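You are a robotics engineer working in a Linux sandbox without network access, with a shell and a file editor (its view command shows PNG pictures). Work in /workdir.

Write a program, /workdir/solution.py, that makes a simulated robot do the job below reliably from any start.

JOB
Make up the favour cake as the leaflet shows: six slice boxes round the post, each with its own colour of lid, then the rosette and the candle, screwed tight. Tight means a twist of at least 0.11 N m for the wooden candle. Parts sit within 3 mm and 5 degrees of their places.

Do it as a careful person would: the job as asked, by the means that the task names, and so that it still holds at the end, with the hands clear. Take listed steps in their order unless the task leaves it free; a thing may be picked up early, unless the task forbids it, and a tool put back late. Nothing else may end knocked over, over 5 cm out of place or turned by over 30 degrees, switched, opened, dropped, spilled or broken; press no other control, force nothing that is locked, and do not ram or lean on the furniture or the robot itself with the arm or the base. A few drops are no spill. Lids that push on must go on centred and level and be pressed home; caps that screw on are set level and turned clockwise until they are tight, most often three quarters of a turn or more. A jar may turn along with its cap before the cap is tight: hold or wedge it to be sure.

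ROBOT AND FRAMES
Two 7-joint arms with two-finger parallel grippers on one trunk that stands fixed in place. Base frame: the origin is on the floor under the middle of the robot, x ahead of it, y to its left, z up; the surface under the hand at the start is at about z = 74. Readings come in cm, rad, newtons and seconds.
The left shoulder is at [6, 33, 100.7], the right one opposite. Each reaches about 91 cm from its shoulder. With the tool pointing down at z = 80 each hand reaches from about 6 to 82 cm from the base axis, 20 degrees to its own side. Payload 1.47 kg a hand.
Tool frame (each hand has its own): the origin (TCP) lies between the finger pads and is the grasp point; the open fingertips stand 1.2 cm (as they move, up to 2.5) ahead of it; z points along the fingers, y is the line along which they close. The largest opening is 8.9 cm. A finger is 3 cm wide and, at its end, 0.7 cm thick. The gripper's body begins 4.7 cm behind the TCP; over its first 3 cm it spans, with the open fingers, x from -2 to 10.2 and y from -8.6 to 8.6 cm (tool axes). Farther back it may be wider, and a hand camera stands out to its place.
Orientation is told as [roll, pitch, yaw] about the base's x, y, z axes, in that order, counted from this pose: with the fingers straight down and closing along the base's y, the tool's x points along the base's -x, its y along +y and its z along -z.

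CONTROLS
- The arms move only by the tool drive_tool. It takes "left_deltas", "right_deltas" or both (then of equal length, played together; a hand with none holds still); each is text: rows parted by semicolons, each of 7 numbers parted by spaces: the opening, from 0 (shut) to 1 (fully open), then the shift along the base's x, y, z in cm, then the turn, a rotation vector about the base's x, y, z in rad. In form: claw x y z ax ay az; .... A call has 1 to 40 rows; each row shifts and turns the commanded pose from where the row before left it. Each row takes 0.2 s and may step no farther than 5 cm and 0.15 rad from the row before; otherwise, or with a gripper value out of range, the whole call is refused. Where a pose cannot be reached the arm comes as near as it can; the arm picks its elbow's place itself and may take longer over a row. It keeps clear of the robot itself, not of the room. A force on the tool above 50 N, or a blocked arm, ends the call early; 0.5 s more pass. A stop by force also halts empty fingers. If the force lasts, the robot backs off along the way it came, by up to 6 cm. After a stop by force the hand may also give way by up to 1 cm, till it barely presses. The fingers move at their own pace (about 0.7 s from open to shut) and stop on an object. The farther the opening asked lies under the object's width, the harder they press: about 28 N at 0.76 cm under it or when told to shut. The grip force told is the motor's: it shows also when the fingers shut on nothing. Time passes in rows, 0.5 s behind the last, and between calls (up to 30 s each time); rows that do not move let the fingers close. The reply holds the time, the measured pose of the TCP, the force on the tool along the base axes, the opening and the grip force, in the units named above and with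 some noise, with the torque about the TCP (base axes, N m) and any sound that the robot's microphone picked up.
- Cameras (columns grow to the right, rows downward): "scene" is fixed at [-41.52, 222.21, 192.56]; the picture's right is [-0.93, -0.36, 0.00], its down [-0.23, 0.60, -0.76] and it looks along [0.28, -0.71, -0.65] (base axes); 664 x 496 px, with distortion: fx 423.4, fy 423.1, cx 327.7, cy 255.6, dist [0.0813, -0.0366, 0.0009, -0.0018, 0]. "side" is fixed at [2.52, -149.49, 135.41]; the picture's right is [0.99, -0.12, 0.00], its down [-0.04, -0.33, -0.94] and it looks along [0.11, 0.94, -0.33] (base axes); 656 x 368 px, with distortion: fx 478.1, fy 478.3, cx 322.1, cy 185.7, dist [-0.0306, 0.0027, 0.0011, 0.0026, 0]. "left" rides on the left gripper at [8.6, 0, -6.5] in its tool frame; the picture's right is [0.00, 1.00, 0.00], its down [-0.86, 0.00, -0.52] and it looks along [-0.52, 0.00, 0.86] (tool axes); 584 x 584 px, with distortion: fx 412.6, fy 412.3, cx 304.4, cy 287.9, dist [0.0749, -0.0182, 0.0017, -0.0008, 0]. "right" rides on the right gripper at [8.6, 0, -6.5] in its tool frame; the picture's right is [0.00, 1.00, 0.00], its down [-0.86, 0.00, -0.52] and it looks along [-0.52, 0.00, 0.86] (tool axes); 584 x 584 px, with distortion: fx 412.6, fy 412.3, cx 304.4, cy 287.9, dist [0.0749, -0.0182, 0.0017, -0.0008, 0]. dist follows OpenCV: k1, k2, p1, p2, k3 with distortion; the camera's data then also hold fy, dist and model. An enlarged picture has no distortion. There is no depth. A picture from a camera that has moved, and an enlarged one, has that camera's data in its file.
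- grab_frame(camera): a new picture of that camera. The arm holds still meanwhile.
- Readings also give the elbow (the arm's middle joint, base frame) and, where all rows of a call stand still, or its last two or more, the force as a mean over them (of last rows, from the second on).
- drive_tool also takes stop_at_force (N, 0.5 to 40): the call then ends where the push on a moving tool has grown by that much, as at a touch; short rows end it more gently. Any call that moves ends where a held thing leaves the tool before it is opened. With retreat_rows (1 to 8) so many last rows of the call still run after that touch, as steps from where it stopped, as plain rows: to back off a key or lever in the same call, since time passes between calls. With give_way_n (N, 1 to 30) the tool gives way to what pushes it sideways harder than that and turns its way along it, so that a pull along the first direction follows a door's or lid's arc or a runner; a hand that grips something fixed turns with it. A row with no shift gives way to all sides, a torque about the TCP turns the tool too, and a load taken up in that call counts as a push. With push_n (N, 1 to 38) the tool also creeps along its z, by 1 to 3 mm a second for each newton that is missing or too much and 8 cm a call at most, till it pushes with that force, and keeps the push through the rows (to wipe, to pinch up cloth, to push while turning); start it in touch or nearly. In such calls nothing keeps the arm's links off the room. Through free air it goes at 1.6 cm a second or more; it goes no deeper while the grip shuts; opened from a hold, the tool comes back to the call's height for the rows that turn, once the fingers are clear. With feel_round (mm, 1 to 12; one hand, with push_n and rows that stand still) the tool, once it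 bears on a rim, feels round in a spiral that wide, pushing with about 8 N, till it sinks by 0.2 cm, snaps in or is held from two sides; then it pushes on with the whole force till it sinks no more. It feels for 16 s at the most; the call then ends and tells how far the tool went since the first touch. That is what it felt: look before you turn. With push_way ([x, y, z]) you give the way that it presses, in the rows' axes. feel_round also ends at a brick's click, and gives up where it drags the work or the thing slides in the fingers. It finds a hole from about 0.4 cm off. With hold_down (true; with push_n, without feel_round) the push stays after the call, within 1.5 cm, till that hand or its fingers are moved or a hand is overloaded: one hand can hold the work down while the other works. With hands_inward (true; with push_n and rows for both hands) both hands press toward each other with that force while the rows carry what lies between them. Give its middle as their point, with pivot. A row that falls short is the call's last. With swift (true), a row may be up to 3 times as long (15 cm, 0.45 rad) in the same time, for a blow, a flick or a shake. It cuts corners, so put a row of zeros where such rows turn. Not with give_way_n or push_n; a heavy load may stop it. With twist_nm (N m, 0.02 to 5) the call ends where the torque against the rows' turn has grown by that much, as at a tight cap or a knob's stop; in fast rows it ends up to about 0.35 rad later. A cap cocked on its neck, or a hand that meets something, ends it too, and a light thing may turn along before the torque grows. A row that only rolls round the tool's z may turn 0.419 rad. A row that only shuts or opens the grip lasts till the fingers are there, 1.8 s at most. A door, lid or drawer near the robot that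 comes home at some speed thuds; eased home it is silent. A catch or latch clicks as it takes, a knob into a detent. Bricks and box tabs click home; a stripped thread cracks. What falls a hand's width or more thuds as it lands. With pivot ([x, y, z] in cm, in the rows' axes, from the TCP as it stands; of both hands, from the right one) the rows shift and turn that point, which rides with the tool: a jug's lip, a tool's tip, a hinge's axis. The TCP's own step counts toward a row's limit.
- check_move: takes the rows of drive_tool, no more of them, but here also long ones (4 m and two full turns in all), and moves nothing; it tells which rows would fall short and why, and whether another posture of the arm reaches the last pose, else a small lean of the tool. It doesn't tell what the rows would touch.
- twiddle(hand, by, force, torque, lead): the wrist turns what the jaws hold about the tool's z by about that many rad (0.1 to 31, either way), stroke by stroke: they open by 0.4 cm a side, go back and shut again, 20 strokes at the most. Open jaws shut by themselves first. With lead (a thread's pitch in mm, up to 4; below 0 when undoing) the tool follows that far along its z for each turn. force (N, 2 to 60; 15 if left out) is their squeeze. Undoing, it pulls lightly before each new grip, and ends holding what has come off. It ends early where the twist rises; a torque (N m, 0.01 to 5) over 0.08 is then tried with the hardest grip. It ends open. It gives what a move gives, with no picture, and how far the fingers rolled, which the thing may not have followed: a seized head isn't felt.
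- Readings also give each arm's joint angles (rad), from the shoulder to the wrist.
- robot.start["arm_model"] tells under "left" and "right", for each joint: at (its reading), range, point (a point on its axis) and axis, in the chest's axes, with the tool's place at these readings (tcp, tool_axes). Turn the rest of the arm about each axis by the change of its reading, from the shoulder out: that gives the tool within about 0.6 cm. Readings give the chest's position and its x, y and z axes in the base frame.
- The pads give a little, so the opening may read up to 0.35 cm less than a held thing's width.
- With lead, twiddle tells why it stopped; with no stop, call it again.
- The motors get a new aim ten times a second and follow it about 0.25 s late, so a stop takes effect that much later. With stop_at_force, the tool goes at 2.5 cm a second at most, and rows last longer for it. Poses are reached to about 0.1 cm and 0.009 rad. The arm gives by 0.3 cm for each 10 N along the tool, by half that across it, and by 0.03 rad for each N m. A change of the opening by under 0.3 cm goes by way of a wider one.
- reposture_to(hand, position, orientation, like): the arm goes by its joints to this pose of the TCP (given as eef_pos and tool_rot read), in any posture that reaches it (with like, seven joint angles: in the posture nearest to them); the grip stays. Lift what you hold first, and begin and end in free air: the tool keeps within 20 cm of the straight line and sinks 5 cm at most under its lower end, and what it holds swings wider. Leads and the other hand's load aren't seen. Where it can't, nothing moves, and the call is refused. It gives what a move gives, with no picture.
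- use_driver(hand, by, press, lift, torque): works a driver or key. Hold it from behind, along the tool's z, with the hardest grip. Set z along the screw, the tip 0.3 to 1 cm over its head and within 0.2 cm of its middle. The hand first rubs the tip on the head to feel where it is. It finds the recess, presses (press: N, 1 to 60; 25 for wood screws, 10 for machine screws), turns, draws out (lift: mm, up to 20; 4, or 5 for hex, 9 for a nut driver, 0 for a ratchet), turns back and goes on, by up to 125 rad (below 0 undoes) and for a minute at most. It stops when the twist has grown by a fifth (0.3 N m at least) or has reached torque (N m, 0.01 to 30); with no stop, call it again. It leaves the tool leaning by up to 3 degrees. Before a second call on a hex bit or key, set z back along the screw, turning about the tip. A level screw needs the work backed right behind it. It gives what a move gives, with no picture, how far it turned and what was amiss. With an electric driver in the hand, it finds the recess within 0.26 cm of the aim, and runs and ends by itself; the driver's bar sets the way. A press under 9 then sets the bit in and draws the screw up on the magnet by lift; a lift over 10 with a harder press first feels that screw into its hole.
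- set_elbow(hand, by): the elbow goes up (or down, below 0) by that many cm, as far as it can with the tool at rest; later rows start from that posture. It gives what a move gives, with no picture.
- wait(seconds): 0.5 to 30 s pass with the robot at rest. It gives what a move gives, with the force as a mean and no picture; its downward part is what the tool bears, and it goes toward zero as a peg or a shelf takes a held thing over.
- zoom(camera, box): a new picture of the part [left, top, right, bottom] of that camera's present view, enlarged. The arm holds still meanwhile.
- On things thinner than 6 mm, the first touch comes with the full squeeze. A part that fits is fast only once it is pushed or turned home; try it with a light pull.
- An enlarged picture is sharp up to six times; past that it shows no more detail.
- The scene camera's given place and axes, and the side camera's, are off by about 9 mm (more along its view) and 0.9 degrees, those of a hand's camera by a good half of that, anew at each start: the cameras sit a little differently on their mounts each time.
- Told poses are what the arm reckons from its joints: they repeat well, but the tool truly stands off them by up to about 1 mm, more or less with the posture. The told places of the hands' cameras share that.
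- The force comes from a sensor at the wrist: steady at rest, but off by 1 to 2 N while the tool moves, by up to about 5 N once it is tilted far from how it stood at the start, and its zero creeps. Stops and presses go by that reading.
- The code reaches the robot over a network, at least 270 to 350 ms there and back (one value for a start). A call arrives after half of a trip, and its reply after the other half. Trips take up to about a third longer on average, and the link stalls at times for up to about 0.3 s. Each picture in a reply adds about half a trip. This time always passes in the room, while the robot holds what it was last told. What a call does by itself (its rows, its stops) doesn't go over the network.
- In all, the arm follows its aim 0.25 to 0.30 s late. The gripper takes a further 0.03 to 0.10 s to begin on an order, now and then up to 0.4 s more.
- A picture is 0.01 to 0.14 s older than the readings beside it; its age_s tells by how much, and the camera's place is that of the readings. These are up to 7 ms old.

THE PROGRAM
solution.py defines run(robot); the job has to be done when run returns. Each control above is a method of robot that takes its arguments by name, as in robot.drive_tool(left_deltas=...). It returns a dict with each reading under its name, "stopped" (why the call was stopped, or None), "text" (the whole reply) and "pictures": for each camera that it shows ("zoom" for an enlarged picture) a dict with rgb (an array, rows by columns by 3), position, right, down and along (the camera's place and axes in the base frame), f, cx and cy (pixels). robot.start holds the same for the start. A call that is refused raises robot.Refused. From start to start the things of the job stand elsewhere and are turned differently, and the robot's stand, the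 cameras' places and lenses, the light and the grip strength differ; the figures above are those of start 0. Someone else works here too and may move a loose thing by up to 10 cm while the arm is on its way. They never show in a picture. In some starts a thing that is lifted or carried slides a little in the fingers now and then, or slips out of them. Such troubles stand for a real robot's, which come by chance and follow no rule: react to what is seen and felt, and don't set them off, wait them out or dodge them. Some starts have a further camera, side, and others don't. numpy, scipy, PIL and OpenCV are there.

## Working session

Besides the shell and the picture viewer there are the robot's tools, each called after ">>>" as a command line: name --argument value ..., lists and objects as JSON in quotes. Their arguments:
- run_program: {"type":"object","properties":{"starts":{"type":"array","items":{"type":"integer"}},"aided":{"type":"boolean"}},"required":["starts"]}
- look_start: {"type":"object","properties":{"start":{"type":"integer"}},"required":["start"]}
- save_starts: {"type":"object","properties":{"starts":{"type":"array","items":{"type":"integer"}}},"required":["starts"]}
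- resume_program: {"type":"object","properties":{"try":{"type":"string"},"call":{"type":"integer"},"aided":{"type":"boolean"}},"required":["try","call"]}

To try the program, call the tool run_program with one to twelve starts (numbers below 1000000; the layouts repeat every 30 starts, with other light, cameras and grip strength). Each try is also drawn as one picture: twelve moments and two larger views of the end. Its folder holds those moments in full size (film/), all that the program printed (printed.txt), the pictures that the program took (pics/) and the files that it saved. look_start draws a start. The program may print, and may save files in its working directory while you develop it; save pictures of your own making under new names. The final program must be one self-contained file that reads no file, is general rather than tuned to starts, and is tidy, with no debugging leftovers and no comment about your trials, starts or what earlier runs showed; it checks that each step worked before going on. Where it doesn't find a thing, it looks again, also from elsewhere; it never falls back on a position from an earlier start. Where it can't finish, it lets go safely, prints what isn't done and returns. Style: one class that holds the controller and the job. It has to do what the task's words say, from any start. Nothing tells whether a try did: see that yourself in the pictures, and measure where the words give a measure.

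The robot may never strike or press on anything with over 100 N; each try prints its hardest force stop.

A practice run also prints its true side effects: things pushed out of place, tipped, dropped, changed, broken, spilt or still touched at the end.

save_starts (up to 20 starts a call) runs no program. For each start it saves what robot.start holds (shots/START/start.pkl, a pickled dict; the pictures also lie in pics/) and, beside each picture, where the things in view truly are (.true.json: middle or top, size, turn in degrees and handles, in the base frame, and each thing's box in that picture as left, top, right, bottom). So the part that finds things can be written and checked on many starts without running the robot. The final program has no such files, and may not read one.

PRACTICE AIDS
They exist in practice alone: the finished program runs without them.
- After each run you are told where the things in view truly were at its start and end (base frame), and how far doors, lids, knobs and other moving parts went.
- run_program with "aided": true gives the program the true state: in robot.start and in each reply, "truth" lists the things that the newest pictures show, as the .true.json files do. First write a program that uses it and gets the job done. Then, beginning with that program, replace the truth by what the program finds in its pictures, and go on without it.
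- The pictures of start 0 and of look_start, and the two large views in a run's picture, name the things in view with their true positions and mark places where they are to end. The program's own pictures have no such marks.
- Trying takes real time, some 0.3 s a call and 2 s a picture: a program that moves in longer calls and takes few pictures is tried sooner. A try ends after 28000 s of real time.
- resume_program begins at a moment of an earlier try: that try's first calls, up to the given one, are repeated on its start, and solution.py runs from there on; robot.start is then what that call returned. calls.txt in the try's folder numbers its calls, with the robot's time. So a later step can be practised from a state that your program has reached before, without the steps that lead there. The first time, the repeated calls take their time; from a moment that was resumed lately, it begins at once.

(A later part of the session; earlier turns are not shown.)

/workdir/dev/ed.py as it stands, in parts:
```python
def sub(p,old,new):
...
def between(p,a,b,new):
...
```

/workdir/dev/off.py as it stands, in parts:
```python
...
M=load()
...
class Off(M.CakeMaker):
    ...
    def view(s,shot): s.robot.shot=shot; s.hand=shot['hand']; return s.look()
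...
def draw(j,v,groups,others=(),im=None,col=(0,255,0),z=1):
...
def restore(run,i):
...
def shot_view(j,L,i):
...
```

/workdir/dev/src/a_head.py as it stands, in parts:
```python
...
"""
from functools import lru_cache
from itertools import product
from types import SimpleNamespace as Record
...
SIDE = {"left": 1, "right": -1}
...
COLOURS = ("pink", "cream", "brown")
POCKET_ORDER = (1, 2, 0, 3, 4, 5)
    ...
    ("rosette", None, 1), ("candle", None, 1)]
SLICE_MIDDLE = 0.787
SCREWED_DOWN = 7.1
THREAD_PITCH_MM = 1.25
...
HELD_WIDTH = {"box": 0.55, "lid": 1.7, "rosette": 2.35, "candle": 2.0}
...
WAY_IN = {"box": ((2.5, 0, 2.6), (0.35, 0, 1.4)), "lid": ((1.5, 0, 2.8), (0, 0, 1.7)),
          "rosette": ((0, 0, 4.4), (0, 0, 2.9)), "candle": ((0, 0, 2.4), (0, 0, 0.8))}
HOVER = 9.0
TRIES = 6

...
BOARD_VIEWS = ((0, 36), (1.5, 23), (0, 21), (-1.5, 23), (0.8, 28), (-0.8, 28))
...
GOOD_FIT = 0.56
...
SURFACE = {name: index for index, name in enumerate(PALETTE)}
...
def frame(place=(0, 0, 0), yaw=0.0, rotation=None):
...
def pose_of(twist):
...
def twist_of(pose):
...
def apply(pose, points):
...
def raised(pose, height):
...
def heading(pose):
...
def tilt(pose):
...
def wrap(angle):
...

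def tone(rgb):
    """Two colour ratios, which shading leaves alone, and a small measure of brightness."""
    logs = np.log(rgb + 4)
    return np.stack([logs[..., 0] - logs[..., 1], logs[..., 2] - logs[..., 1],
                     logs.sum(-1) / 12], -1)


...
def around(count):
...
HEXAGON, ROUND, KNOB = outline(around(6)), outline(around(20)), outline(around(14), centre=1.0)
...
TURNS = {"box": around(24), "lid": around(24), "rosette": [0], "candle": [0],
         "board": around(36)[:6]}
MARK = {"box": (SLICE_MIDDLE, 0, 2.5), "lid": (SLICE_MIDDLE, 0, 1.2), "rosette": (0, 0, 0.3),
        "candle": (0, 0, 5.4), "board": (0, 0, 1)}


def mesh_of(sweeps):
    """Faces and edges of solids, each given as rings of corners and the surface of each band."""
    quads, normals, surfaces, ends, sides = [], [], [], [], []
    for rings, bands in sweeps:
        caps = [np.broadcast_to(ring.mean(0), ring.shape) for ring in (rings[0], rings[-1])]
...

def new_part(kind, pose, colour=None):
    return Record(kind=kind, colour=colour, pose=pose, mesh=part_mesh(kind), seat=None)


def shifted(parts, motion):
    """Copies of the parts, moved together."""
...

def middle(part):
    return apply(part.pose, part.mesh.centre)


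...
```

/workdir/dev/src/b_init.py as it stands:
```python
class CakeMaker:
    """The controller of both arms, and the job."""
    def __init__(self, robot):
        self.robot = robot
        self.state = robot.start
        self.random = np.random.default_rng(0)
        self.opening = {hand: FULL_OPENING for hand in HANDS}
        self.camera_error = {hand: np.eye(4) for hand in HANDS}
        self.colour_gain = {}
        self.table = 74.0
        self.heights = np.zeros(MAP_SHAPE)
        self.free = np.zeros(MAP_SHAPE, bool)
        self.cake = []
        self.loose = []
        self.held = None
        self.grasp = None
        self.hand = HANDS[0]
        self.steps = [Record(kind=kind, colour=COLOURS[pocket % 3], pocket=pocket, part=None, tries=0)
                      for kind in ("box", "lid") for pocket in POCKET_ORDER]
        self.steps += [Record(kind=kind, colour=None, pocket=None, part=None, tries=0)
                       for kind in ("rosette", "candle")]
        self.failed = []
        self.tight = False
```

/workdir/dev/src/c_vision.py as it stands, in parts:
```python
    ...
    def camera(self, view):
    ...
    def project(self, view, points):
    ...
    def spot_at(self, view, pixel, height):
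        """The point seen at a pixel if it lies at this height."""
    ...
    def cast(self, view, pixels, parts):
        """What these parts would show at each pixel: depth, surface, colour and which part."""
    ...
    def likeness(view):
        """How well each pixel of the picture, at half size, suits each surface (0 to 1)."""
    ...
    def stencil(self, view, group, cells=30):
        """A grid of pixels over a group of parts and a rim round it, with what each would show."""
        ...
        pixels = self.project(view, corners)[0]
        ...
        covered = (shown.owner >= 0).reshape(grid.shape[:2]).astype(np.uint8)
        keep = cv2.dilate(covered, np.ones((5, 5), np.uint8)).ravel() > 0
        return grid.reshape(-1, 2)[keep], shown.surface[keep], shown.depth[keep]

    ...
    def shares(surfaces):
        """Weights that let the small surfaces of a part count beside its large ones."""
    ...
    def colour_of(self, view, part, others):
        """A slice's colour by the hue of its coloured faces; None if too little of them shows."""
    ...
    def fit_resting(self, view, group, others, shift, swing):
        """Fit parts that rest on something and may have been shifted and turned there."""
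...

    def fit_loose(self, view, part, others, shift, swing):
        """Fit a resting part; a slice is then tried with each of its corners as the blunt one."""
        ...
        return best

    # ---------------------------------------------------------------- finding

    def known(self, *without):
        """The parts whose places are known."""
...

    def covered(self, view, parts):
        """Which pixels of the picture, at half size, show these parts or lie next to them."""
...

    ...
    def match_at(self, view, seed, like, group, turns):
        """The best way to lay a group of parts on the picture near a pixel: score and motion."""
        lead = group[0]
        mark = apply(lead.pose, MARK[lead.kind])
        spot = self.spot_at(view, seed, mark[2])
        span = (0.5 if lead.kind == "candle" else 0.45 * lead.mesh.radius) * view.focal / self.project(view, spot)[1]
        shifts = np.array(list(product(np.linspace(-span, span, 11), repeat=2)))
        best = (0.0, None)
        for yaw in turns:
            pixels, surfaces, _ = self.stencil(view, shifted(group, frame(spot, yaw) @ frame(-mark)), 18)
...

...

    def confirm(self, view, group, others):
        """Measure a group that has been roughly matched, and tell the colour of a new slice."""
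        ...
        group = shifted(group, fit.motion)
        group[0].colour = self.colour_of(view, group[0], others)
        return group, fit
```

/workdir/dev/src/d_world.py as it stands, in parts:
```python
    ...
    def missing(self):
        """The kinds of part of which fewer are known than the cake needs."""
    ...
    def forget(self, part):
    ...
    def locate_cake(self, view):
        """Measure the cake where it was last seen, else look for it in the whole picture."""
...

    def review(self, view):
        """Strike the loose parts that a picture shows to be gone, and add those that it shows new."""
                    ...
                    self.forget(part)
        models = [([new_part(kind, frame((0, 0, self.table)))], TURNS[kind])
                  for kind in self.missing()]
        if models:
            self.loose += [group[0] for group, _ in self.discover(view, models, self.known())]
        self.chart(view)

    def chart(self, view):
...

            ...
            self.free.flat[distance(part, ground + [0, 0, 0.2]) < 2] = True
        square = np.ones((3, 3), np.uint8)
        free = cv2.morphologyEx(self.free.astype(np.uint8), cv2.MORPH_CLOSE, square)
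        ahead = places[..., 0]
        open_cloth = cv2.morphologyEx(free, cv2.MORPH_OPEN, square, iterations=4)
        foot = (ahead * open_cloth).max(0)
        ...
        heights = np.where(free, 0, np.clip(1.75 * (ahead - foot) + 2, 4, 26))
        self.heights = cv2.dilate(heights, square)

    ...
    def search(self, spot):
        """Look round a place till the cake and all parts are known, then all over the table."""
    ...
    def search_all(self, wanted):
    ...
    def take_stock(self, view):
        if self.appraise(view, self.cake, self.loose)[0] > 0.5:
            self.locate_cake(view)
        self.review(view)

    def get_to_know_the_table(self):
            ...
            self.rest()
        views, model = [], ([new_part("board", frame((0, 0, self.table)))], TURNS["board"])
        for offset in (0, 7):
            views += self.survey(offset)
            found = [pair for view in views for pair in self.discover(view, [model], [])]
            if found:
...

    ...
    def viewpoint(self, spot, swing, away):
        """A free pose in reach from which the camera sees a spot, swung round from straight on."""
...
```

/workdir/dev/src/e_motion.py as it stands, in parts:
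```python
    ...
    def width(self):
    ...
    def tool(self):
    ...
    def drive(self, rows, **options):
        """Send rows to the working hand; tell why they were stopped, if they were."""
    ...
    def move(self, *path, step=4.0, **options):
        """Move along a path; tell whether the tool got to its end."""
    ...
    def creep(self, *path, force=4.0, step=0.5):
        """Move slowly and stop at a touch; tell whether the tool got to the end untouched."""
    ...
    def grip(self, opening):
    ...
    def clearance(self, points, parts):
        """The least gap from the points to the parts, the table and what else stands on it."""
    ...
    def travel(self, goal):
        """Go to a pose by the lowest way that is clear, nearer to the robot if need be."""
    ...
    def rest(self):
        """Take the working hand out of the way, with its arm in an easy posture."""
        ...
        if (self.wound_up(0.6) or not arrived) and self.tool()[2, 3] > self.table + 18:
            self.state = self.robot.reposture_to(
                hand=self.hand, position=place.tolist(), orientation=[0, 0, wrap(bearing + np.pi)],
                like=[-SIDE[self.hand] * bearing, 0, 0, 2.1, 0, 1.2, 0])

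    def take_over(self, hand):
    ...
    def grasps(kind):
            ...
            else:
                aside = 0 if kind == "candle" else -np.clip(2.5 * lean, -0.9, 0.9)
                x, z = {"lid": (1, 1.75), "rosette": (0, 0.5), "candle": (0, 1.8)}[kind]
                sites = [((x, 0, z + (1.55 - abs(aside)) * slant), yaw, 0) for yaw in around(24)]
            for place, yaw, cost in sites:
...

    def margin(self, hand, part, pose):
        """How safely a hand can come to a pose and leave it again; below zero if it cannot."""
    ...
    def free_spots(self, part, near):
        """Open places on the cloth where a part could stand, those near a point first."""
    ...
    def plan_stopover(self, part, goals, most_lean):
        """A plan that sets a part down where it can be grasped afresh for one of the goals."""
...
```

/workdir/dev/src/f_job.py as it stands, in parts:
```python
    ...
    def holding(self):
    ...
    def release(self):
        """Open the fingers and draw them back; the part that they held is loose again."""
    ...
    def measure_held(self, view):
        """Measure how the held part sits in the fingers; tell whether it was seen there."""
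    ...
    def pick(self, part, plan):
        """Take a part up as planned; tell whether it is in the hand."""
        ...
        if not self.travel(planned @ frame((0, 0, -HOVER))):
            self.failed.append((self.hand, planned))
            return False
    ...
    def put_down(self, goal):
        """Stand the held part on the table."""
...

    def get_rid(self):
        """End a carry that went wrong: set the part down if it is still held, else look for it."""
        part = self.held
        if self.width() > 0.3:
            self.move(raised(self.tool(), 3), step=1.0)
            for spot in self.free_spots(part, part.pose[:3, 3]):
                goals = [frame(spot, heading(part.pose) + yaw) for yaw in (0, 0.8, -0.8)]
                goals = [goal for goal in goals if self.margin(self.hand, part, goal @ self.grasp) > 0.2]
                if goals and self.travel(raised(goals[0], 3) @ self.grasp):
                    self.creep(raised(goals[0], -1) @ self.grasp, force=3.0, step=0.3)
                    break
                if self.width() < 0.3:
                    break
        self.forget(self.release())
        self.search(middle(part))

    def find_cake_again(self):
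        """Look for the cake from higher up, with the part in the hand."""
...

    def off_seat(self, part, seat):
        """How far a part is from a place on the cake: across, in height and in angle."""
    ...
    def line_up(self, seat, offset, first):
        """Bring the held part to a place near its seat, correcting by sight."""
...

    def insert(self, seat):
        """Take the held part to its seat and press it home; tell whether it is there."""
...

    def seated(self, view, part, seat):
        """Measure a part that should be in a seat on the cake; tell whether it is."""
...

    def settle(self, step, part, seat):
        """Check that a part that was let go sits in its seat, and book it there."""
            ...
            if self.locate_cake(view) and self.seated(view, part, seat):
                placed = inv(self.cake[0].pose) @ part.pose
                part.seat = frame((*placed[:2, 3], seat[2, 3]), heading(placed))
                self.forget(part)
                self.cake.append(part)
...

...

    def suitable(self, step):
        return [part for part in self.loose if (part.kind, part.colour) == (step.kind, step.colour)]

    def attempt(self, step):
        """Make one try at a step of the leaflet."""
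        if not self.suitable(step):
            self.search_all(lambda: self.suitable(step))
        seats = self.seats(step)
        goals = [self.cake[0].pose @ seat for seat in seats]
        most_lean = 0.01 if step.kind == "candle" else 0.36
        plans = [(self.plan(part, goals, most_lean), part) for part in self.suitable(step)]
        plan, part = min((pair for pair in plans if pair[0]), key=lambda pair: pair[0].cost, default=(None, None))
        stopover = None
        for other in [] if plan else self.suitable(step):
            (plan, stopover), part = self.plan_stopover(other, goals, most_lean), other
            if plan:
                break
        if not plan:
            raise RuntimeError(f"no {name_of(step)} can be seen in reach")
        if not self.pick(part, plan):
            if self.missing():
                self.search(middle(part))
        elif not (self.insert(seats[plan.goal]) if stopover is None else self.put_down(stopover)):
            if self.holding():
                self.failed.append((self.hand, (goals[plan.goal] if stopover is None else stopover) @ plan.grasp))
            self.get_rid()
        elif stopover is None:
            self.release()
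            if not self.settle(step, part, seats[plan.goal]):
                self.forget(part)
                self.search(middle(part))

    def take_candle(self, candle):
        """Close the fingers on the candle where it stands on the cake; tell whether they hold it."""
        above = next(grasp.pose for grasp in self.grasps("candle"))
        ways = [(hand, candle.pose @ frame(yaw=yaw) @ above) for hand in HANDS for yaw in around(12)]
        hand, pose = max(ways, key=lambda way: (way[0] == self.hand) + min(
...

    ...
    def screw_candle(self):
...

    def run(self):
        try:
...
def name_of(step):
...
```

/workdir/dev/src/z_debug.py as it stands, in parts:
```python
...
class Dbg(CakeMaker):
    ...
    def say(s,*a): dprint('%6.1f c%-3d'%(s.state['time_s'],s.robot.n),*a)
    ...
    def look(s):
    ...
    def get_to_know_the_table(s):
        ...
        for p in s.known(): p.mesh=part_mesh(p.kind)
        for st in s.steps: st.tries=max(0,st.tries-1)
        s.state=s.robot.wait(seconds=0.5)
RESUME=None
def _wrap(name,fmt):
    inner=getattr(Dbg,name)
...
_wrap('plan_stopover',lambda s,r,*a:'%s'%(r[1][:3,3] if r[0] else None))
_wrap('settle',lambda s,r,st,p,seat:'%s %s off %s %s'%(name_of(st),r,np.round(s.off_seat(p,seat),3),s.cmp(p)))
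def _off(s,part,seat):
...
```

```bash
cd /workdir && cp -r dev/src dev/src_v17 && cat dev/ed.py && python - <<'E'
import sys; sys.path.insert(0,'dev')
from ed import *
# ---- head
sub('a_head.py','''from functools import lru_cache
''','''from contextlib import suppress
from functools import lru_cache
''')
sub('a_head.py','TRIES = 6','TRIES = 10')
sub('a_head.py','''        "candle": (0, 0, 5.4), "board": (0, 0, 1)}
''','''        "candle": (0, 0, 5.4), "board": (0, 0, 1)}

# How high a part's frame lies when it is on its side; and the heights at which a dropped one may
# have landed on something.
ON_ITS_SIDE = {"box": 3.4, "candle": 1.0}
LEDGES = (1.5, 4.0, 6.5)
''')
sub('a_head.py','''def middle(part):''','''def ways_to_lie(kind, table, dropped):
    """Models of a part upright on the table and, if it may have been dropped, lying anyhow."""
    ways = [(np.eye(4), TURNS[kind])]
    if dropped and kind in ON_ITS_SIDE:
        ways.append((pose_of([0, 0, ON_ITS_SIDE[kind], 0, np.pi / 2, 0]), around(24)))
    return [([new_part(kind, raised(pose, table + height))], turns)
            for height in (0, *LEDGES * dropped) for pose, turns in ways]


def middle(part):''')
# ---- vision
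between('c_vision.py','    def fit_loose(','    # ---------------------------------------------------------------- finding','''    def lies_flat(self, part):
        """Whether a part rests on the table alone, upright or on its side."""
        lowest = apply(part.pose, part.mesh.corners)[:, 2].min()
        return abs(lowest - self.table) < 0.2 and abs(np.sin(2 * tilt(part.pose))) < 0.06

    def fit_askew(self, view, part, others, shift):
        """Fit a part that may lean any way, from a few first guesses."""
        centre, fits = frame(middle(part), rotation=self.camera(view)[:3, :3]), []
        for tip in [(0, 0), *0.3 * HEXAGON.normals]:
            guess = centre @ pose_of([0, 0, 0, *tip, 0]) @ inv(centre)
            for doubt in np.array([shift, shift, 2.5 * shift, 0.12, 0.12, 0.12]) * [[1], [0.4]]:
                fit = self.fit(view, shifted([part], guess), others, guess @ centre, doubt)
                guess = fit.motion = fit.motion @ guess
                if fit.support < 0.3:
                    break
            fits.append(fit)
        return max(fits, key=lambda fit: fit.score)

    def fit_loose(self, view, part, others, shift, swing):
        """Fit a loose part; a slice is then tried with each of its corners as the blunt one."""
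        first = best = (self.fit_resting(view, [part], others, shift, swing)
                        if self.lies_flat(part) else self.fit_askew(view, part, others, shift))
        if part.kind in ("box", "lid") and first.score > 0.4:
            centre = first.motion @ part.pose @ frame((SLICE_MIDDLE, 0, 0))
            for angle in around(3)[1:]:
                twin = centre @ frame(yaw=angle) @ inv(centre) @ first.motion
                fit = self.fit_resting(view, shifted([part], twin), others, 0.08, 0.02)
                fit.motion = fit.motion @ twin
                best = fit if fit.support > best.support else best
        return best

''')
between('c_vision.py','    def covered(','    def confirm(','''    def expected(self, view, parts):
        """The surface that each pixel of the picture, at half size, would show of these parts."""
        x, y = np.meshgrid(*(np.linspace(2, size - 3, size // 6) for size in view.size))
        surfaces = self.cast(view, np.c_[x.ravel(), y.ravel()], parts).surface.reshape(x.shape)
        return cv2.resize(surfaces.astype(np.uint8), self.likeness(view).shape[1::-1],
                          interpolation=cv2.INTER_NEAREST)

    def covered(self, view, parts):
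        """Which pixels of the picture, at half size, show these parts or lie next to them."""
        return cv2.dilate(self.expected(view, parts), square(7)) != SURFACE["cloth"]

    def unexplained(self, view, parts, on_top):
        """The likeness of a picture with the known parts toned down, and the blobs left in it.

        With on_top, the places where a known part does not look as it should are blobs as well.
        """
        like, covered = self.likeness(view), self.covered(view, parts)
        fingers = self.covered(view, [view.fingers])
        blobs = (like[..., SURFACE["cloth"]] < 0.08) & (like[..., SURFACE["wax"]] < 0.3)
        blobs = cv2.morphologyEx(blobs.astype(np.uint8), cv2.MORPH_CLOSE, square(3))
        explained = np.take_along_axis(like, self.expected(view, parts)[..., None], 2)
        gain = like - explained
        gain[..., SURFACE["cloth"]] = 2 * explained[..., 0] - 1
        blobs[covered] = on_top & (cv2.dilate(explained, square(3)) < 0.15)[covered]
        blobs[fingers] = 0
        like = np.where(covered[..., None], 0.45 + 0.55 * on_top * gain, like)
        like[fingers] = 0.45
        return np.pad(like, ((1, 1), (1, 1), (0, 0)), constant_values=0.45), blobs

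    def match_at(self, view, seed, like, group, turns, wide):
        """The best way to lay a group of parts on the picture near a pixel: score and motion."""
        lead = group[0]
        mark = apply(lead.pose, MARK[lead.kind])
        spot = self.spot_at(view, seed, mark[2])
        span = lead.mesh.radius * (1.0 if wide else 0.15 if lead.kind == "candle" else 0.45)
        span *= view.focal / self.project(view, spot)[1]
        shifts = np.array(list(product(np.linspace(-span, span, 23 if wide else 11), repeat=2)))
        best, last = (0.0, None), np.array(like.shape[1::-1]) - 1
        for yaw in turns:
            laid = shifted(group, frame(spot, yaw) @ frame(-mark))
            pixels, surfaces, _ = self.stencil(view, laid, 18)
            x, y = np.clip((pixels + shifts[:, None]) / 2 + 1, 0, last).astype(int).T
            scores = self.shares(surfaces) @ like[y, x, surfaces[:, None]]
            if scores.max() > best[0]:
                place = self.spot_at(view, seed + shifts[scores.argmax()], mark[2])
                best = (scores.max(), frame(place, yaw) @ frame(-mark))
        return best

    def discover(self, view, models, others, least_seen=0.6, dropped=False):
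        """Yield (group, fit) for whatever in the picture is one of the models and is not known."""
        others = list(others)
        like, blobs = self.unexplained(view, others, dropped)
        thickest = 1.15 * max(group[0].mesh.radius for group, _ in models)
        for _ in range(40):
            depth = cv2.distanceTransform(blobs, cv2.DIST_L2, 5)
            y, x = np.unravel_index(depth.argmax(), depth.shape)
            seed = np.array([2.0 * x, 2.0 * y])
            scale = view.focal / 2 / self.project(view, self.spot_at(view, seed, self.table))[1]
            if depth[y, x] < max(1.5, 0.02 * thickest * scale):
                return
            found = []
            for group, turns in models if depth[y, x] < thickest * scale else []:
                score, motion = self.match_at(view, seed, like, group, turns, dropped)
                if score > 0.55:
                    found.append(self.confirm(view, shifted(group, motion), others))
            cv2.circle(blobs, (int(x), int(y)), int(1.3 * depth[y, x] + 0.8 * scale), 0, -1)
            group, fit = max(found, key=lambda pair: pair[1].score, default=(None, None))
            if fit and fit.score > GOOD_FIT and fit.seen > least_seen:
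                others += group
                blobs[self.covered(view, group)] = 0
                yield group, fit

''')
sub('c_vision.py','''        group[0].colour = self.colour_of(view, group[0], others)
        return group, fit''','''        lead = group[0]
        lead.colour = self.colour_of(view, lead, others)
        fit.score -= 0.05 * (not self.lies_flat(lead))
        if any(other.kind == lead.kind and norm(middle(other) - middle(lead)) < 2.5
               for other in others):
            fit.score = 0.0
        return group, fit''')
sub('a_head.py','''def tone(rgb):''','''def square(size):
    return np.ones((size, size), np.uint8)


def tone(rgb):''')
sub('c_vision.py','cv2.dilate(covered, np.ones((5, 5), np.uint8))','cv2.dilate(covered, square(5))')
# ---- world
sub('d_world.py','def review(self, view):','def review(self, view, dropped=False):')
sub('d_world.py','''        models = [([new_part(kind, frame((0, 0, self.table)))], TURNS[kind])
                  for kind in self.missing()]
        if models:
            self.loose += [group[0] for group, _ in self.discover(view, models, self.known())]
''','''        models = [way for kind in self.missing() for way in ways_to_lie(kind, self.table, dropped)]
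        for group, _ in self.discover(view, models, self.known(), dropped=dropped) if models else []:
            self.loose.append(group[0])
            if dropped and not self.missing():
                break
''')
sub('d_world.py','''        square = np.ones((3, 3), np.uint8)
        free = cv2.morphologyEx(self.free.astype(np.uint8), cv2.MORPH_CLOSE, square)''','''        free = cv2.morphologyEx(self.free.astype(np.uint8), cv2.MORPH_CLOSE, square(3))''')
sub('d_world.py','cv2.MORPH_OPEN, square, iterations=4)','cv2.MORPH_OPEN, square(9))')
sub('d_world.py','cv2.dilate(heights, square)','cv2.dilate(heights, square(3))')
sub('d_world.py','''            self.locate_cake(view)
        self.review(view)
''','''            self.locate_cake(view)
        self.review(view, dropped=True)
''')
sub('d_world.py','''        views, model = [], ([new_part("board", frame((0, 0, self.table)))], TURNS["board"])''','''        views, models = [], ways_to_lie("board", self.table, False)''')
sub('d_world.py','self.discover(view, [model], [])','self.discover(view, models, [])')
E
cat > dev/t_stray.py <<'E'
import sys; sys.path.insert(0,'/workdir/dev')
from off import *
from numpy.linalg import norm
# usage: t_stray.py RUN idx...   re-run take_stock on logged looks
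run=sys.argv[1]; j,L=restore(run,0); ims=[]
def cmp(e,p):
    c=[x for x in e['truth'] or [] if x['name'].split()[-1]==p.kind]
    if not c: return ''
    x=min(c,key=lambda x:norm(np.array(x['centre'])-M.middle(p)))
    return 'true %s yaw %s tilt %s err %s'%(x['centre'],x['yaw'],x['tilt'],(M.middle(p)-x['centre']).round(1))
for i in map(int,sys.argv[2:]):
    v,e=shot_view(j,L,i); n=list(j.loose); t=time.time(); print('#',i,e['name'],'missing',j.missing())
    inner=j.confirm
    def conf(view,g,o):
        z=M.middle(g[0])[2]; g,f=inner(view,g,o); p=g[0]
        if os.environ.get('V'): print('   try z%.1f -> %s %s %s yaw %.0f tilt %.0f sup %.2f suits %.2f seen %.2f score %.2f'%(z,p.colour,p.kind,M.middle(p).round(1),np.degrees(M.heading(p.pose)),np.degrees(M.tilt(p.pose)),f.support,f.suits,f.seen,f.score))
        p.sc=f.score; return g,f
    j.confirm=conf; j.take_stock(v); del j.confirm
    new=[p for p in j.loose if not any(p is q for q in n)]
    for p in new: print('  FOUND',p.colour,p.kind,M.middle(p).round(1),'yaw %.0f tilt %.0f score %.2f'%(np.degrees(M.heading(p.pose)),np.degrees(M.tilt(p.pose)),p.sc),cmp(e,p))
    print('  %.1fs'%(time.time()-t)); ims.append(draw(j,v,[[p] for p in new],j.known(*new)))
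cv2.imwrite('/tmp/a.png',np.hstack(ims))
E
V=1 python dev/t_stray.py 017_start17 65 66
```

```text
def sub(p,old,new):
    p='/workdir/dev/src/'+p; s=open(p).read(); assert s.count(old)>=1,(p,old); open(p,'w').write(s.replace(old,new))
def between(p,a,b,new):
    p='/workdir/dev/src/'+p; s=open(p).read(); i=s.index(a); k=s.index(b,i) if b else len(s); open(p,'w').write(s[:i]+new+s[k:])
# 65 overview missing ['lid']
   try z75.6 -> cream lid [ 62.6 -10.   75.6] yaw 115 tilt 0 sup 0.28 suits 0.84 seen 0.52 score 0.49
   try z77.1 -> cream lid [62.4 -8.2 77.1] yaw -72 tilt 21 sup 0.39 suits 0.80 seen 0.69 score 0.51
   try z79.6 -> cream lid [62.  -8.4 79.4] yaw -46 tilt 17 sup 0.37 suits 0.85 seen 0.95 score 0.51
   try z82.1 -> cream lid [62.3 -8.7 80.8] yaw -29 tilt 9 sup 0.74 suits 0.91 seen 1.00 score 0.77
  FOUND cream lid [62.3 -8.7 80.8] yaw -29 tilt 9 score 0.77 true [62.3, -8.7, 80.8] yaw -29.0 tilt 0 err [0. 0. 0.]
  9.1s
# 66 overview missing ['lid']
   try z75.6 -> cream lid [ 63.4 -11.3  75.6] yaw -148 tilt 0 sup 0.58 suits 0.88 seen 0.48 score 0.72
   try z77.1 -> cream lid [62.3 -9.9 77. ] yaw -28 tilt 15 sup 0.71 suits 0.92 seen 0.77 score 0.76
   try z79.6 -> cream lid [62.3 -8.6 80.8] yaw -29 tilt 1 sup 0.85 suits 0.93 seen 1.00 score 0.84
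   try z82.1 -> cream lid [62.3 -8.5 80.8] yaw -28 tilt 0 sup 0.85 suits 0.91 seen 1.00 score 0.83
  FOUND cream lid [62.3 -8.6 80.8] yaw -29 tilt 1 score 0.84 true [62.3, -8.7, 80.8] yaw -29.0 tilt 0 err [-0.   0.1 -0. ]
  4.9s
```

```bash
cd /workdir && python - <<'E'
import sys; sys.path.insert(0,'dev')
from ed import *
sub('e_motion.py','''                aside = 0 if kind == "candle" else -np.clip(2.5 * lean, -0.9, 0.9)
                x, z = {"lid": (1, 1.75), "rosette": (0, 0.5), "candle": (0, 1.8)}[kind]
''','''                x, z, shun = {"lid": (1, 1.75, -0.9), "rosette": (0, 0.5, -0.9),
                              "candle": (0, 1.8, 0.75)}[kind]
                aside = shun * np.clip(2.8 * lean, -1, 1)
''')
sub('e_motion.py','''            self.state = self.robot.reposture_to(
                hand=self.hand, position=place.tolist(), orientation=[0, 0, wrap(bearing + np.pi)],
                like=[-SIDE[self.hand] * bearing, 0, 0, 2.1, 0, 1.2, 0])
''','''            with suppress(self.robot.Refused):
                self.state = self.robot.reposture_to(
                    hand=self.hand, position=place.tolist(),
                    orientation=[0, 0, wrap(bearing + np.pi)],
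                    like=[-SIDE[self.hand] * bearing, 0, 0, 2.1, 0, 1.2, 0])
''')
between('f_job.py','    def get_rid(','    def find_cake_again(','''    def get_rid(self):
        """End a carry that went wrong: set the part down if it is still held, and lose track of it."""
        part = self.held
        if self.width() > 0.3:
            self.move(raised(self.tool(), 3), step=1.0)
            upright = heading(part.pose) + np.array([0, 0.8, -0.8])
            for spot in self.free_spots(part, part.pose[:3, 3]):
                poses = [frame(spot, yaw) @ self.grasp for yaw in upright]
                poses = [pose for pose in poses if self.margin(self.hand, part, pose) > 0.2]
                if poses and self.travel(raised(poses[0], 3)):
                    self.creep(raised(poses[0], -1), force=3.0, step=0.3)
                    break
                if self.width() < 0.3:
                    break
        self.forget(self.release())

''')
between('f_job.py','    def insert(','    def seated(','''    def press_home(self, seat):
        """Lower the held part into its seat; if it catches on an edge, feel round for the way."""
        part, home = self.held, self.cake[0].pose @ seat @ self.grasp
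        above = WAY_IN[part.kind][1][2]
        self.creep(raised(home, min(above, 1.1) if part.colour else above), raised(home, -0.2),
                   force=3.5, step=0.25)
        if part.kind == "lid" and self.holding():
            self.creep(raised(home, -0.4), force=8.0, step=0.2)
        if self.tool()[2, 3] > home[2, 3] + 0.3 and self.holding():
            self.drive([np.zeros(6)] * 2, push_n=8, push_way=[0, 0, -1], feel_round=3)

    def insert(self, seat):
        """Take the held part to its seat and press it home; tell whether it is there."""
        part = self.held
        far, near = WAY_IN[part.kind]
        for _ in range(4):
            lined_up = self.line_up(seat, far, True) and self.line_up(seat, near, False)
            if lined_up is False:
                return False
            if lined_up:
                self.press_home(seat)
                view = self.look()
                if not self.measure_held(view):
                    return False
                if self.locate_cake(view):
                    across, height, angle = self.off_seat(part, seat)
                    if across < 0.22 and -0.4 < height < 0.2 and angle < 0.06:
                        return True
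                self.move(raised(self.tool(), near[2]), step=0.5)
        return False

''')
sub('f_job.py','''                placed = inv(self.cake[0].pose) @ part.pose
                part.seat = frame((*placed[:2, 3], seat[2, 3]), heading(placed))
''','''                play = twist_of(inv(self.cake[0].pose @ seat) @ part.pose) / 2
                part.seat = seat @ pose_of(np.clip(play, -PLAY, PLAY))
''')
sub('a_head.py','SLICE_MIDDLE = 0.787\n','PLAY = np.array([0.06, 0.06, 0, 0, 0, 0.015])\nSLICE_MIDDLE = 0.787\n')
between('f_job.py','    def suitable(','    def take_candle(','''    def suitable(self, step):
        """The loose parts that will do for a step; one that lies askew has to be cleared first."""
        parts = [part for part in self.loose if (part.kind, part.colour) == (step.kind, step.colour)]
        return [part for part in parts if not self.lies_flat(part)] or parts

    def choose(self, step, goals):
        """The part for a step, its plan, and the stopover that it needs first, if any."""
        parts, most_lean = self.suitable(step), 0.01 if step.kind == "candle" else 0.36
        ways = [(part, self.plan(part, goals, most_lean), None) for part in parts]
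        ways = [way for way in ways if way[1]] or [
            (part, *self.plan_stopover(part, goals, most_lean)) for part in parts]
        return min(ways, key=lambda way: way[1].cost if way[1] else np.inf)

    def attempt(self, step):
        """Make one try at a step of the leaflet."""
        if not self.suitable(step):
            self.search_all(lambda: self.suitable(step))
        if not self.suitable(step):
            raise RuntimeError(f"no part for {step.name} is to be seen")
        seats = self.seats(step)
        goals = [self.cake[0].pose @ seat for seat in seats]
        part, plan, stopover = self.choose(step, goals)
        if plan is None:
            self.forget(part)
        elif self.pick(part, plan):
            goal = goals[plan.goal] if stopover is None else stopover
            if not (self.insert(seats[plan.goal]) if stopover is None else self.put_down(goal)):
                if self.holding():
                    self.failed.append((self.hand, goal @ plan.grasp))
                self.get_rid()
            elif stopover is None and not self.settle(step, self.release(), seats[plan.goal]):
                self.forget(part)
        if not any(part is other for other in self.known()) and self.missing():
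            self.search(middle(part))

''')
between('f_job.py','    def run(self):',None,'''    def inspect(self):
        """Look the finished cake over from both sides; give the steps whose parts are amiss."""
        amiss = [step for step in self.steps if step.kind in ("lid", "rosette")]
        for swing, away in BOARD_VIEWS[1:]:
            pose = self.viewpoint(middle(self.cake[0]), swing, away)
            if amiss and pose is not None and self.travel(pose):
                view = self.look()
                self.locate_cake(view)
                amiss = [step for step in amiss if not self.seated(view, step.part, step.part.seat)]
        return amiss

    def make_cake(self):
        self.get_to_know_the_table()
        for step in self.steps:
            while step.part is None:
                if step.tries == TRIES:
                    raise RuntimeError(f"{step.name} would not go on")
                step.tries += 1
                self.attempt(step)
        self.screw_candle()
        for step in self.inspect():
            step.part = None

    def run(self):
        """Do the job, leave the hands empty and clear, and tell what is not done."""
        try:
            self.make_cake()
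        except (RuntimeError, self.robot.Refused) as trouble:
            print(f"Stopped: {trouble}")
        with suppress(self.robot.Refused):
            if self.held:
                self.get_rid()
            self.rest()
        undone = [f"{step.name} is not in place" for step in self.steps if step.part is None]
        undone += [] if self.tight else ["the candle is not screwed tight"]
        print("Not done: " + "; ".join(undone) + "." if undone else "The cake is made up.")


def run(robot):
    CakeMaker(robot).run()
''')
between('b_init.py','        self.steps = [','        self.failed','''        self.steps = [new_step(kind, pocket) for kind in ("box", "lid") for pocket in POCKET_ORDER]
        self.steps += [new_step("rosette"), new_step("candle")]
''')
sub('a_head.py','''def new_part(kind''','''def new_step(kind, pocket=None):
    colour = None if pocket is None else COLOURS[pocket % 3]
    name = f"the {colour} {kind} of slice {pocket + 1}" if colour else f"the {kind}"
    return Record(kind=kind, colour=colour, pocket=pocket, name=name, part=None, tries=0)


def new_part(kind''')
sub('z_debug.py','name_of(step)','step.name'); sub('z_debug.py','name_of(st)','st.name')
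sub('z_debug.py',"""        for st in s.steps: st.tries=max(0,st.tries-1)
""","""        for st in s.steps: st.tries=0; st.name=new_step(st.kind,st.pocket).name
""")
sub('z_debug.py','''RESUME=None
''','''    def insert(s,seat):
        step=next(st for st in s.steps if st.part is None); key=s.steps.index(step); s.dropped=getattr(s,'dropped',{})
        if s.dropped.get(key,0)>=DROPS.get(step.kind,0): return super().insert(seat)
        s.dropped[key]=s.dropped.get(key,0)+1; step.tries-=1
        r=np.random.default_rng([SEED,key,s.dropped[key],int(s.cake[0].pose[0,3]*3)]); u=r.random(); part=s.held; far,near=np.array(WAY_IN[part.kind],float); C=s.cake[0].pose
        if u<0.35: how='far'; goal=C@seat@frame(far+[*r.normal(0,.3,2),0])
        elif u<0.5: how='between'; goal=C@seat@frame(far+(near-far)*r.uniform(0.3,1))
        else:
            how='over'; a=r.uniform(0,7); d=10.5*np.sqrt(r.random()); goal=frame(C[:3,3]+[d*np.cos(a),d*np.sin(a),0.5],heading(C@seat)+r.normal(0,.25))
            while s.clearance(apply(goal,part.mesh.points),s.known(part))<1.5 or s.margin(s.hand,part,goal@s.grasp)<0 and goal[2,3]<86: goal=raised(goal,0.3)
        if how=='between': s.line_up(seat,far,True); ok=s.held and s.creep(goal@s.grasp)
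        else: ok=s.travel(goal@s.grasp)
        if not ok: return False
        s.say('INJECT',how,step.name,(inv(C)@goal)[:3,3].round(1))
        s.grip(HELD_WIDTH[part.kind]+0.7); s.move(s.tool()@frame((0,0,-4))); s.grip(0); return False
RESUME=None; DROPS={}; SEED=0
''')
E
sh dev/build.sh; echo "DROPS={'box':1,'lid':1,'rosette':2,'candle':2}" >> solution.py
```

```text
1550 solution.py
```

>>> run_program --starts '[17,9]' --aided true

```text
start 17: the program ran to its end; ended at 1537 s after 465 calls; force stops 0; side effects: none; picture: runs/019_start17/film.png
truly, at the start (base frame, cm): cake board middle [57.4, -5.7, 78.0], turned -89.0 degrees; pink slice box middle [73.2, -34.8, 76.2], turned -95.0 degrees; pink slice lid middle [63.8, 10.6, 75.6], turned 3.0 degrees; cream slice box middle [48.0, -49.5, 76.2], turned -2.0 degrees; cream slice lid middle [49.4, 23.2, 75.6], turned 150.0 degrees; brown slice box middle [65.0, 23.6, 76.2], turned -108.0 degrees; brown slice lid middle [76.5, 43.2, 75.6], turned 41.0 degrees; pink slice box middle [50.6, -22.4, 76.2], turned -12.0 degrees; pink slice lid middle [62.7, -39.3, 75.6], turned -178.0 degrees; cream slice box middle [64.6, -23.1, 76.2], turned 97.0 degrees; cream slice lid middle [50.0, -34.7, 75.6], turned 143.0 degrees; brown slice box middle [34.8, 25.3, 76.2], turned 17.0 degrees; brown slice lid middle [39.9, 10.2, 75.6], turned -16.0 degrees; gold rosette middle [72.0, 14.7, 74.7], turned -91.0 degrees; wooden candle middle [74.0, -7.2, 77.3], turned 52.0 degrees
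truly, at the end (base frame, cm): cake board middle [57.5, -5.7, 78.0], turned -89.0 degrees; pink slice box middle [57.4, -1.0, 77.0], turned 91.0 degrees; pink slice lid middle [57.6, -10.5, 79.8], turned -89.0 degrees; cream slice box middle [53.4, -3.4, 77.0], turned 151.0 degrees; cream slice lid middle [49.4, 23.2, 75.6], turned 150.0 degrees; brown slice box middle [53.5, -8.2, 77.0], turned -149.0 degrees; brown slice lid middle [61.6, -3.3, 79.8], turned 31.0 degrees; pink slice box middle [57.6, -10.6, 77.0], turned -89.0 degrees; pink slice lid middle [60.0, 11.3, 75.2], turned -101.0 degrees; cream slice box middle [61.7, -8.0, 77.0], turned -29.0 degrees; cream slice lid middle [61.7, -7.9, 79.8], turned -29.0 degrees; brown slice box middle [61.6, -3.3, 77.0], turned 31.0 degrees; brown slice lid middle [73.7, 2.5, 75.2], turned -160.0 degrees; gold rosette middle [72.0, 14.7, 74.7], turned -91.0 degrees; wooden candle middle [74.0, -7.2, 77.3], turned 52.0 degrees; number ten box middle [50.5, -88.5, 76.5], turned -82.0 degrees
Stopped: no part for the pink lid of slice 4 is to be seen
Not done: the pink lid of slice 4 is not in place; the cream lid of slice 5 is not in place; the brown lid of slice 6 is not in place; the rosette is not in place; the candle is not in place; the candle is not screwed tight.
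1536.7 END cpu 713 [1, 2, 2, 1, 1, 1, 1, 1, 2, 1, 0, 0, 0, 0] [1, 1, 1, 1, 1, 1, 1, 1, 1, 0, 0, 0, 0, 0] False

start 9: the program ran to its end; ended at 177 s after 68 calls; force stops 0; side effects: none; picture: runs/019_start9/film.png
truly, at the start (base frame, cm): cake board middle [49.9, -1.1, 78.0], turned -73.0 degrees; pink slice box middle [65.8, -26.1, 76.2], turned -145.0 degrees; pink slice lid middle [80.8, 30.1, 75.6], turned 90.0 degrees; cream slice box middle [41.7, -29.0, 76.2], turned 103.0 degrees; cream slice lid middle [36.9, 32.8, 75.6], turned 42.0 degrees; brown slice box middle [61.7, 31.3, 76.2], turned 132.0 degrees; brown slice lid middle [67.3, 48.6, 75.6], turned -144.0 degrees; pink slice box middle [78.7, -29.4, 76.2], turned -151.0 degrees; pink slice lid middle [54.1, -39.4, 75.6], turned -168.0 degrees; cream slice box middle [70.0, -6.1, 76.2], turned 131.0 degrees; cream slice lid middle [53.5, -24.3, 75.6], turned 175.0 degrees; brown slice box middle [46.8, 51.6, 76.2], turned 46.0 degrees; brown slice lid middle [46.8, 21.0, 75.6], turned -98.0 degrees; gold rosette middle [64.1, 15.6, 74.7], turned -158.0 degrees; wooden candle middle [67.1, 8.6, 77.3], turned 138.0 degrees
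truly, at the end (base frame, cm): cake board middle [49.9, -1.1, 78.0], turned -73.0 degrees; pink slice box middle [65.8, -26.1, 76.2], turned -145.0 degrees; pink slice lid middle [80.8, 30.1, 75.6], turned 90.0 degrees; cream slice box middle [55.9, -4.3, 79.1], turned -31.0 degrees; cream slice lid middle [36.9, 32.8, 75.6], turned 42.0 degrees; brown slice box middle [61.7, 31.3, 76.2], turned 132.0 degrees; brown slice lid middle [67.3, 48.6, 75.6], turned -144.0 degrees; pink slice box middle [78.7, -29.4, 76.2], turned -151.0 degrees; pink slice lid middle [54.1, -39.4, 75.6], turned -168.0 degrees; cream slice box middle [70.0, -6.1, 76.2], turned 131.0 degrees; cream slice lid middle [53.5, -24.3, 75.6], turned 175.0 degrees; brown slice box middle [46.8, 51.6, 76.2], turned 46.0 degrees; brown slice lid middle [46.8, 21.0, 75.6], turned -98.0 degrees; gold rosette middle [64.1, 15.6, 74.7], turned -158.0 degrees; wooden candle middle [67.1, 8.6, 77.3], turned 138.0 degrees; number two box middle [50.5, -88.0, 76.5], turned 6.0 degrees
Stopped: the cream box of slice 2 would not go on
Not done: the cream box of slice 2 is not in place; the brown box of slice 3 is not in place; the pink box of slice 1 is not in place; the pink box of slice 4 is not in place; the cream box of slice 5 is not in place; the brown box of slice 6 is not in place; the cream lid of slice 2 is not in place; the brown lid of slice 3 is not in place; the pink lid of slice 1 is not in place; the pink lid of slice 4 is not in place; the cream lid of slice 5 is not in place; the brown lid of slice 6 is not in place; the rosette is not in place; the candle is not in place; the candle is not screwed tight.
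176.9 END cpu 51 [10, 0, 0, 0, 0, 0, 0, 0, 0, 0, 0, 0, 0, 0] [0, 0, 0, 0, 0, 0, 0, 0, 0, 0, 0, 0, 0, 0] False
```

```bash
cd /workdir && cat > dev/drops.sh <<'E'
#!/bin/sh
awk '/INJECT/{on=1} on&&/INJECT|found in|PICK|INSERT|SETTLE|STOPOVER|PUT_DOWN|SEARCH_ALL|left the tool/{print}' /workdir/runs/$1/log.txt | sed 's/ cpu .*//; s/missing \[\]//' | cut -c1-${2:-165}
E
sh dev/drops.sh 019_start17; echo; sh dev/drops.sh 019_start9 | head -8
```

```text
 145.8 c57  INJECT far the cream box of slice 2 [3.9 6.1 3.4]
 150.3 c60  INSERT -> False 
 158.4 c65  found in #22 box brown [80.3  1.3 83.7] tilt 105 sup 0.63 suits 0.65 seen 0.69 [cream err [15.32 10.91  5.53] yaw 75.5 tilt 104.7/11]
 158.4 c65  found in #22 box cream [63.1 -9.6 75.5] tilt 11 sup 0.67 suits 0.88 seen 1.00 [cream err [-0.04  0.17  0.1 ] yaw 0.3 tilt 10.9/11]
 200.0 c72  PICK cream box right lean 0 cost 1.2 -> True
 208.8 c78  INSERT -> True 
 213.2 c81  SETTLE the cream box of slice 2 True off [ 0.048 -0.002  0.002] [cream err [0.01 0.15 0.03] yaw 0.4 tilt 0.1/0]
 213.2 c81  PLAN_STOPOVER [ 65. -24.  74.]
 221.4 c84  PICK brown box right lean 30 cost 7.6 -> False
 243.2 c93  PICK brown box left lean 0 cost 2.3 -> True
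 243.2 c93  INSERT -> False 
 258.4 c100 found in #32 box brown [31.9 24.3 74. ] tilt 4 sup 0.79 suits 0.83 seen 1.00 [brown err [-0.05  0.14 -0.  ] yaw -1.8 tilt 4.4/0]
 276.9 c107 PICK brown box left lean 0 cost 2.2 -> True
 290.4 c115 INSERT -> True 
 294.7 c118 SETTLE the brown box of slice 3 True off [0.021 0.023 0.002] [brown err [-0.01 -0.06  0.05] yaw -0.1 tilt 0.0/0]
 321.2 c131 found in #41 box pink [ 42.3 -20.8  74. ] tilt 0 sup 0.89 suits 0.86 seen 0.91 [pink  err [0.02 0.01 0.03] yaw -0.4 tilt 0.1/0]
 321.2 c131 PICK pink box right lean 0 cost 1.7 -> False
 332.4 c138 PICK pink box right lean 0 cost 1.6 -> True
 336.8 c139 INJECT far the pink box of slice 1 [7.  0.1 3.4]
 341.5 c142 INSERT -> False 
 346.6 c146 found in #44 box pink [ 57.5 -13.2  75.4] tilt 13 sup 0.82 suits 0.82 seen 1.00 [pink  err [-0.12  0.15 -0.1 ] yaw 0.1 tilt 13.2/13]
 363.8 c153 PICK pink box right lean 0 cost 1.1 -> True
 373.1 c159 INSERT -> True 
 377.5 c162 SETTLE the pink box of slice 1 True off [0.024 0.019 0.001] [pink  err [-0.08  0.1   0.05] yaw 0.4 tilt 0.0/0]
 391.2 c170 PICK pink box right lean 0 cost 3.0 -> True
 399.9 c172 INJECT over the pink box of slice 4 [-4.9 -0.3  9.8]
 404.2 c175 INSERT -> False 
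 415.2 c180 found in #53 box pink [56.9  0.7 75.5] tilt 9 sup 0.79 suits 0.67 seen 1.00 [pink  err [-0.06  0.17  0.24] yaw 0.7 tilt 9.0/9]
 431.5 c187 PICK pink box right lean 0 cost 1.2 -> True
 440.9 c193 INSERT -> True 
 445.2 c196 SETTLE the pink box of slice 4 True off [0.007 0.016 0.001] [pink  err [-0.08  0.19  0.05] yaw 0.2 tilt 0.1/0]
 458.5 c203 PICK cream box right lean 0 cost 2.8 -> True
 469.5 c207 INJECT between the cream box of slice 5 [-2.6 -4.5  2.2]
 473.8 c210 INSERT -> False 
 480.4 c214 found in #63 box cream [53.1 -3.2 76.2] tilt 4 sup 0.73 suits 0.79 seen 0.99 [cream err [0.24 0.   0.92] yaw 1.3 tilt 3.8/8]
 523.1 c221 PICK cream box right lean 0 cost 1.2 -> True
 532.2 c227 INSERT -> True 
 536.6 c230 SETTLE the cream box of slice 5 True off [0.02  0.015 0.004] [cream err [-0.11  0.12  0.05] yaw 0.5 tilt 0.1/0]
 553.0 c238 PICK brown box left lean 0 cost 2.4 -> True
 558.6 c239 INJECT far the brown box of slice 6 [ 3.4 -6.   3.4]
 563.1 c242 INSERT -> False 
 577.2 c249 found in #72 box brown [51.2 -8.9 75.7] tilt 9 sup 0.65 suits 0.79 seen 1.00 [brown err [0.04 0.2  0.3 ] yaw 0.1 tilt 9.3/12]
 600.5 c256 PICK brown box right lean 0 cost 1.1 -> True
 610.1 c262 INSERT -> True 
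 614.6 c265 SETTLE the brown box of slice 6 True off [0.01  0.017 0.002] [brown err [0.02 0.08 0.05] yaw 0.3 tilt 0.1/0]
 627.4 c272 PICK cream lid right lean 0 cost 2.5 -> True
 634.9 c273 INJECT over the cream lid of slice 2 [-1.1  4.   7.4]
 639.4 c276 INSERT -> False 
 663.7 c282 found in #82 lid cream [61.3 -4.3 79.2] tilt 5 sup 0.79 suits 0.89 seen 1.00 [cream err [ 0.07  0.14 -0.03] yaw -0.8 tilt 5.2/0]
 682.9 c289 PICK cream lid right lean 0 cost 1.5 -> True
 694.2 c296 INSERT -> True 
 700.6 c300 SETTLE the cream lid of slice 2 True off [ 0.126 -0.025  0.001] [cream err [-0.01  0.13 -0.02] yaw 0.2 tilt 0.0/0]
 713.5 c307 PICK brown lid right lean 0 cost 2.2 -> True
 717.9 c308 INJECT over the brown lid of slice 3 [-5.8  7.8  6.8]
 722.7 c311 INSERT -> False 
 807.1 c334 PICK brown lid left lean 10 cost 5.2 -> True
 821.4 c341 INSERT -> True missing ['lid']
 827.7 c345 SETTLE the brown lid of slice 3 True off [ 0.073 -0.046  0.002] [brown err [-0.05 -0.08 -0.04] yaw -0.1 tilt 0.1/0]
 841.1 c352 PICK pink lid left lean 0 cost 2.3 -> True
 846.5 c353 INJECT far the pink lid of slice 1 [6.6 0.3 7. ]
 851.4 c356 INSERT -> False missing ['lid']
 865.6 c362 found in #102 lid pink [ 57.6 -12.3  78.4] tilt 42 sup 0.81 suits 0.96 seen 1.00 [pink  err [-0.04  0.07 -0.04] yaw 0.8 tilt 41.6/42]
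 894.7 c366 PICK pink lid right lean 10 cost 4.6 -> False
 929.0 c374 PICK pink lid left lean 10 cost 4.9 -> True
 941.5 c381 INSERT -> True missing ['lid']
 947.7 c385 SETTLE the pink lid of slice 1 True off [ 0.093 -0.028  0.004] [pink  err [-0.02 -0.1  -0.02] yaw 0.1 tilt 0.0/0]
 971.1 c396 PICK pink lid right lean 0 cost 2.9 -> True
 977.1 c397 INJECT over the pink lid of slice 4 [-8.5  0.2  7.4]
 981.6 c400 INSERT -> False missing ['lid']
1511.4 c464 SEARCH_ALL -> None missing ['lid']

 147.1 c60  INJECT over the cream box of slice 2 [2.7 2.2 9.8]
 151.3 c63  INSERT -> False 
 157.5 c67  found in #22 box cream [53.9 -3.8 78.8] tilt 77 sup 0.85 suits 0.92 seen 1.00 [cream err [ 0.14 -0.03  0.25] yaw 0.2 tilt 76.6/77]
 157.5 c67  PLAN_STOPOVER [ 38. -18.  74.]
 157.5 c67  PICK cream box right lean 40 cost 9.4 -> False
 157.5 c67  PLAN_STOPOVER [ 38. -18.  74.]
 157.5 c67  PICK cream box right lean 40 cost 10.1 -> False
 157.5 c67  PLAN_STOPOVER [ 38. -18.  74.]
```

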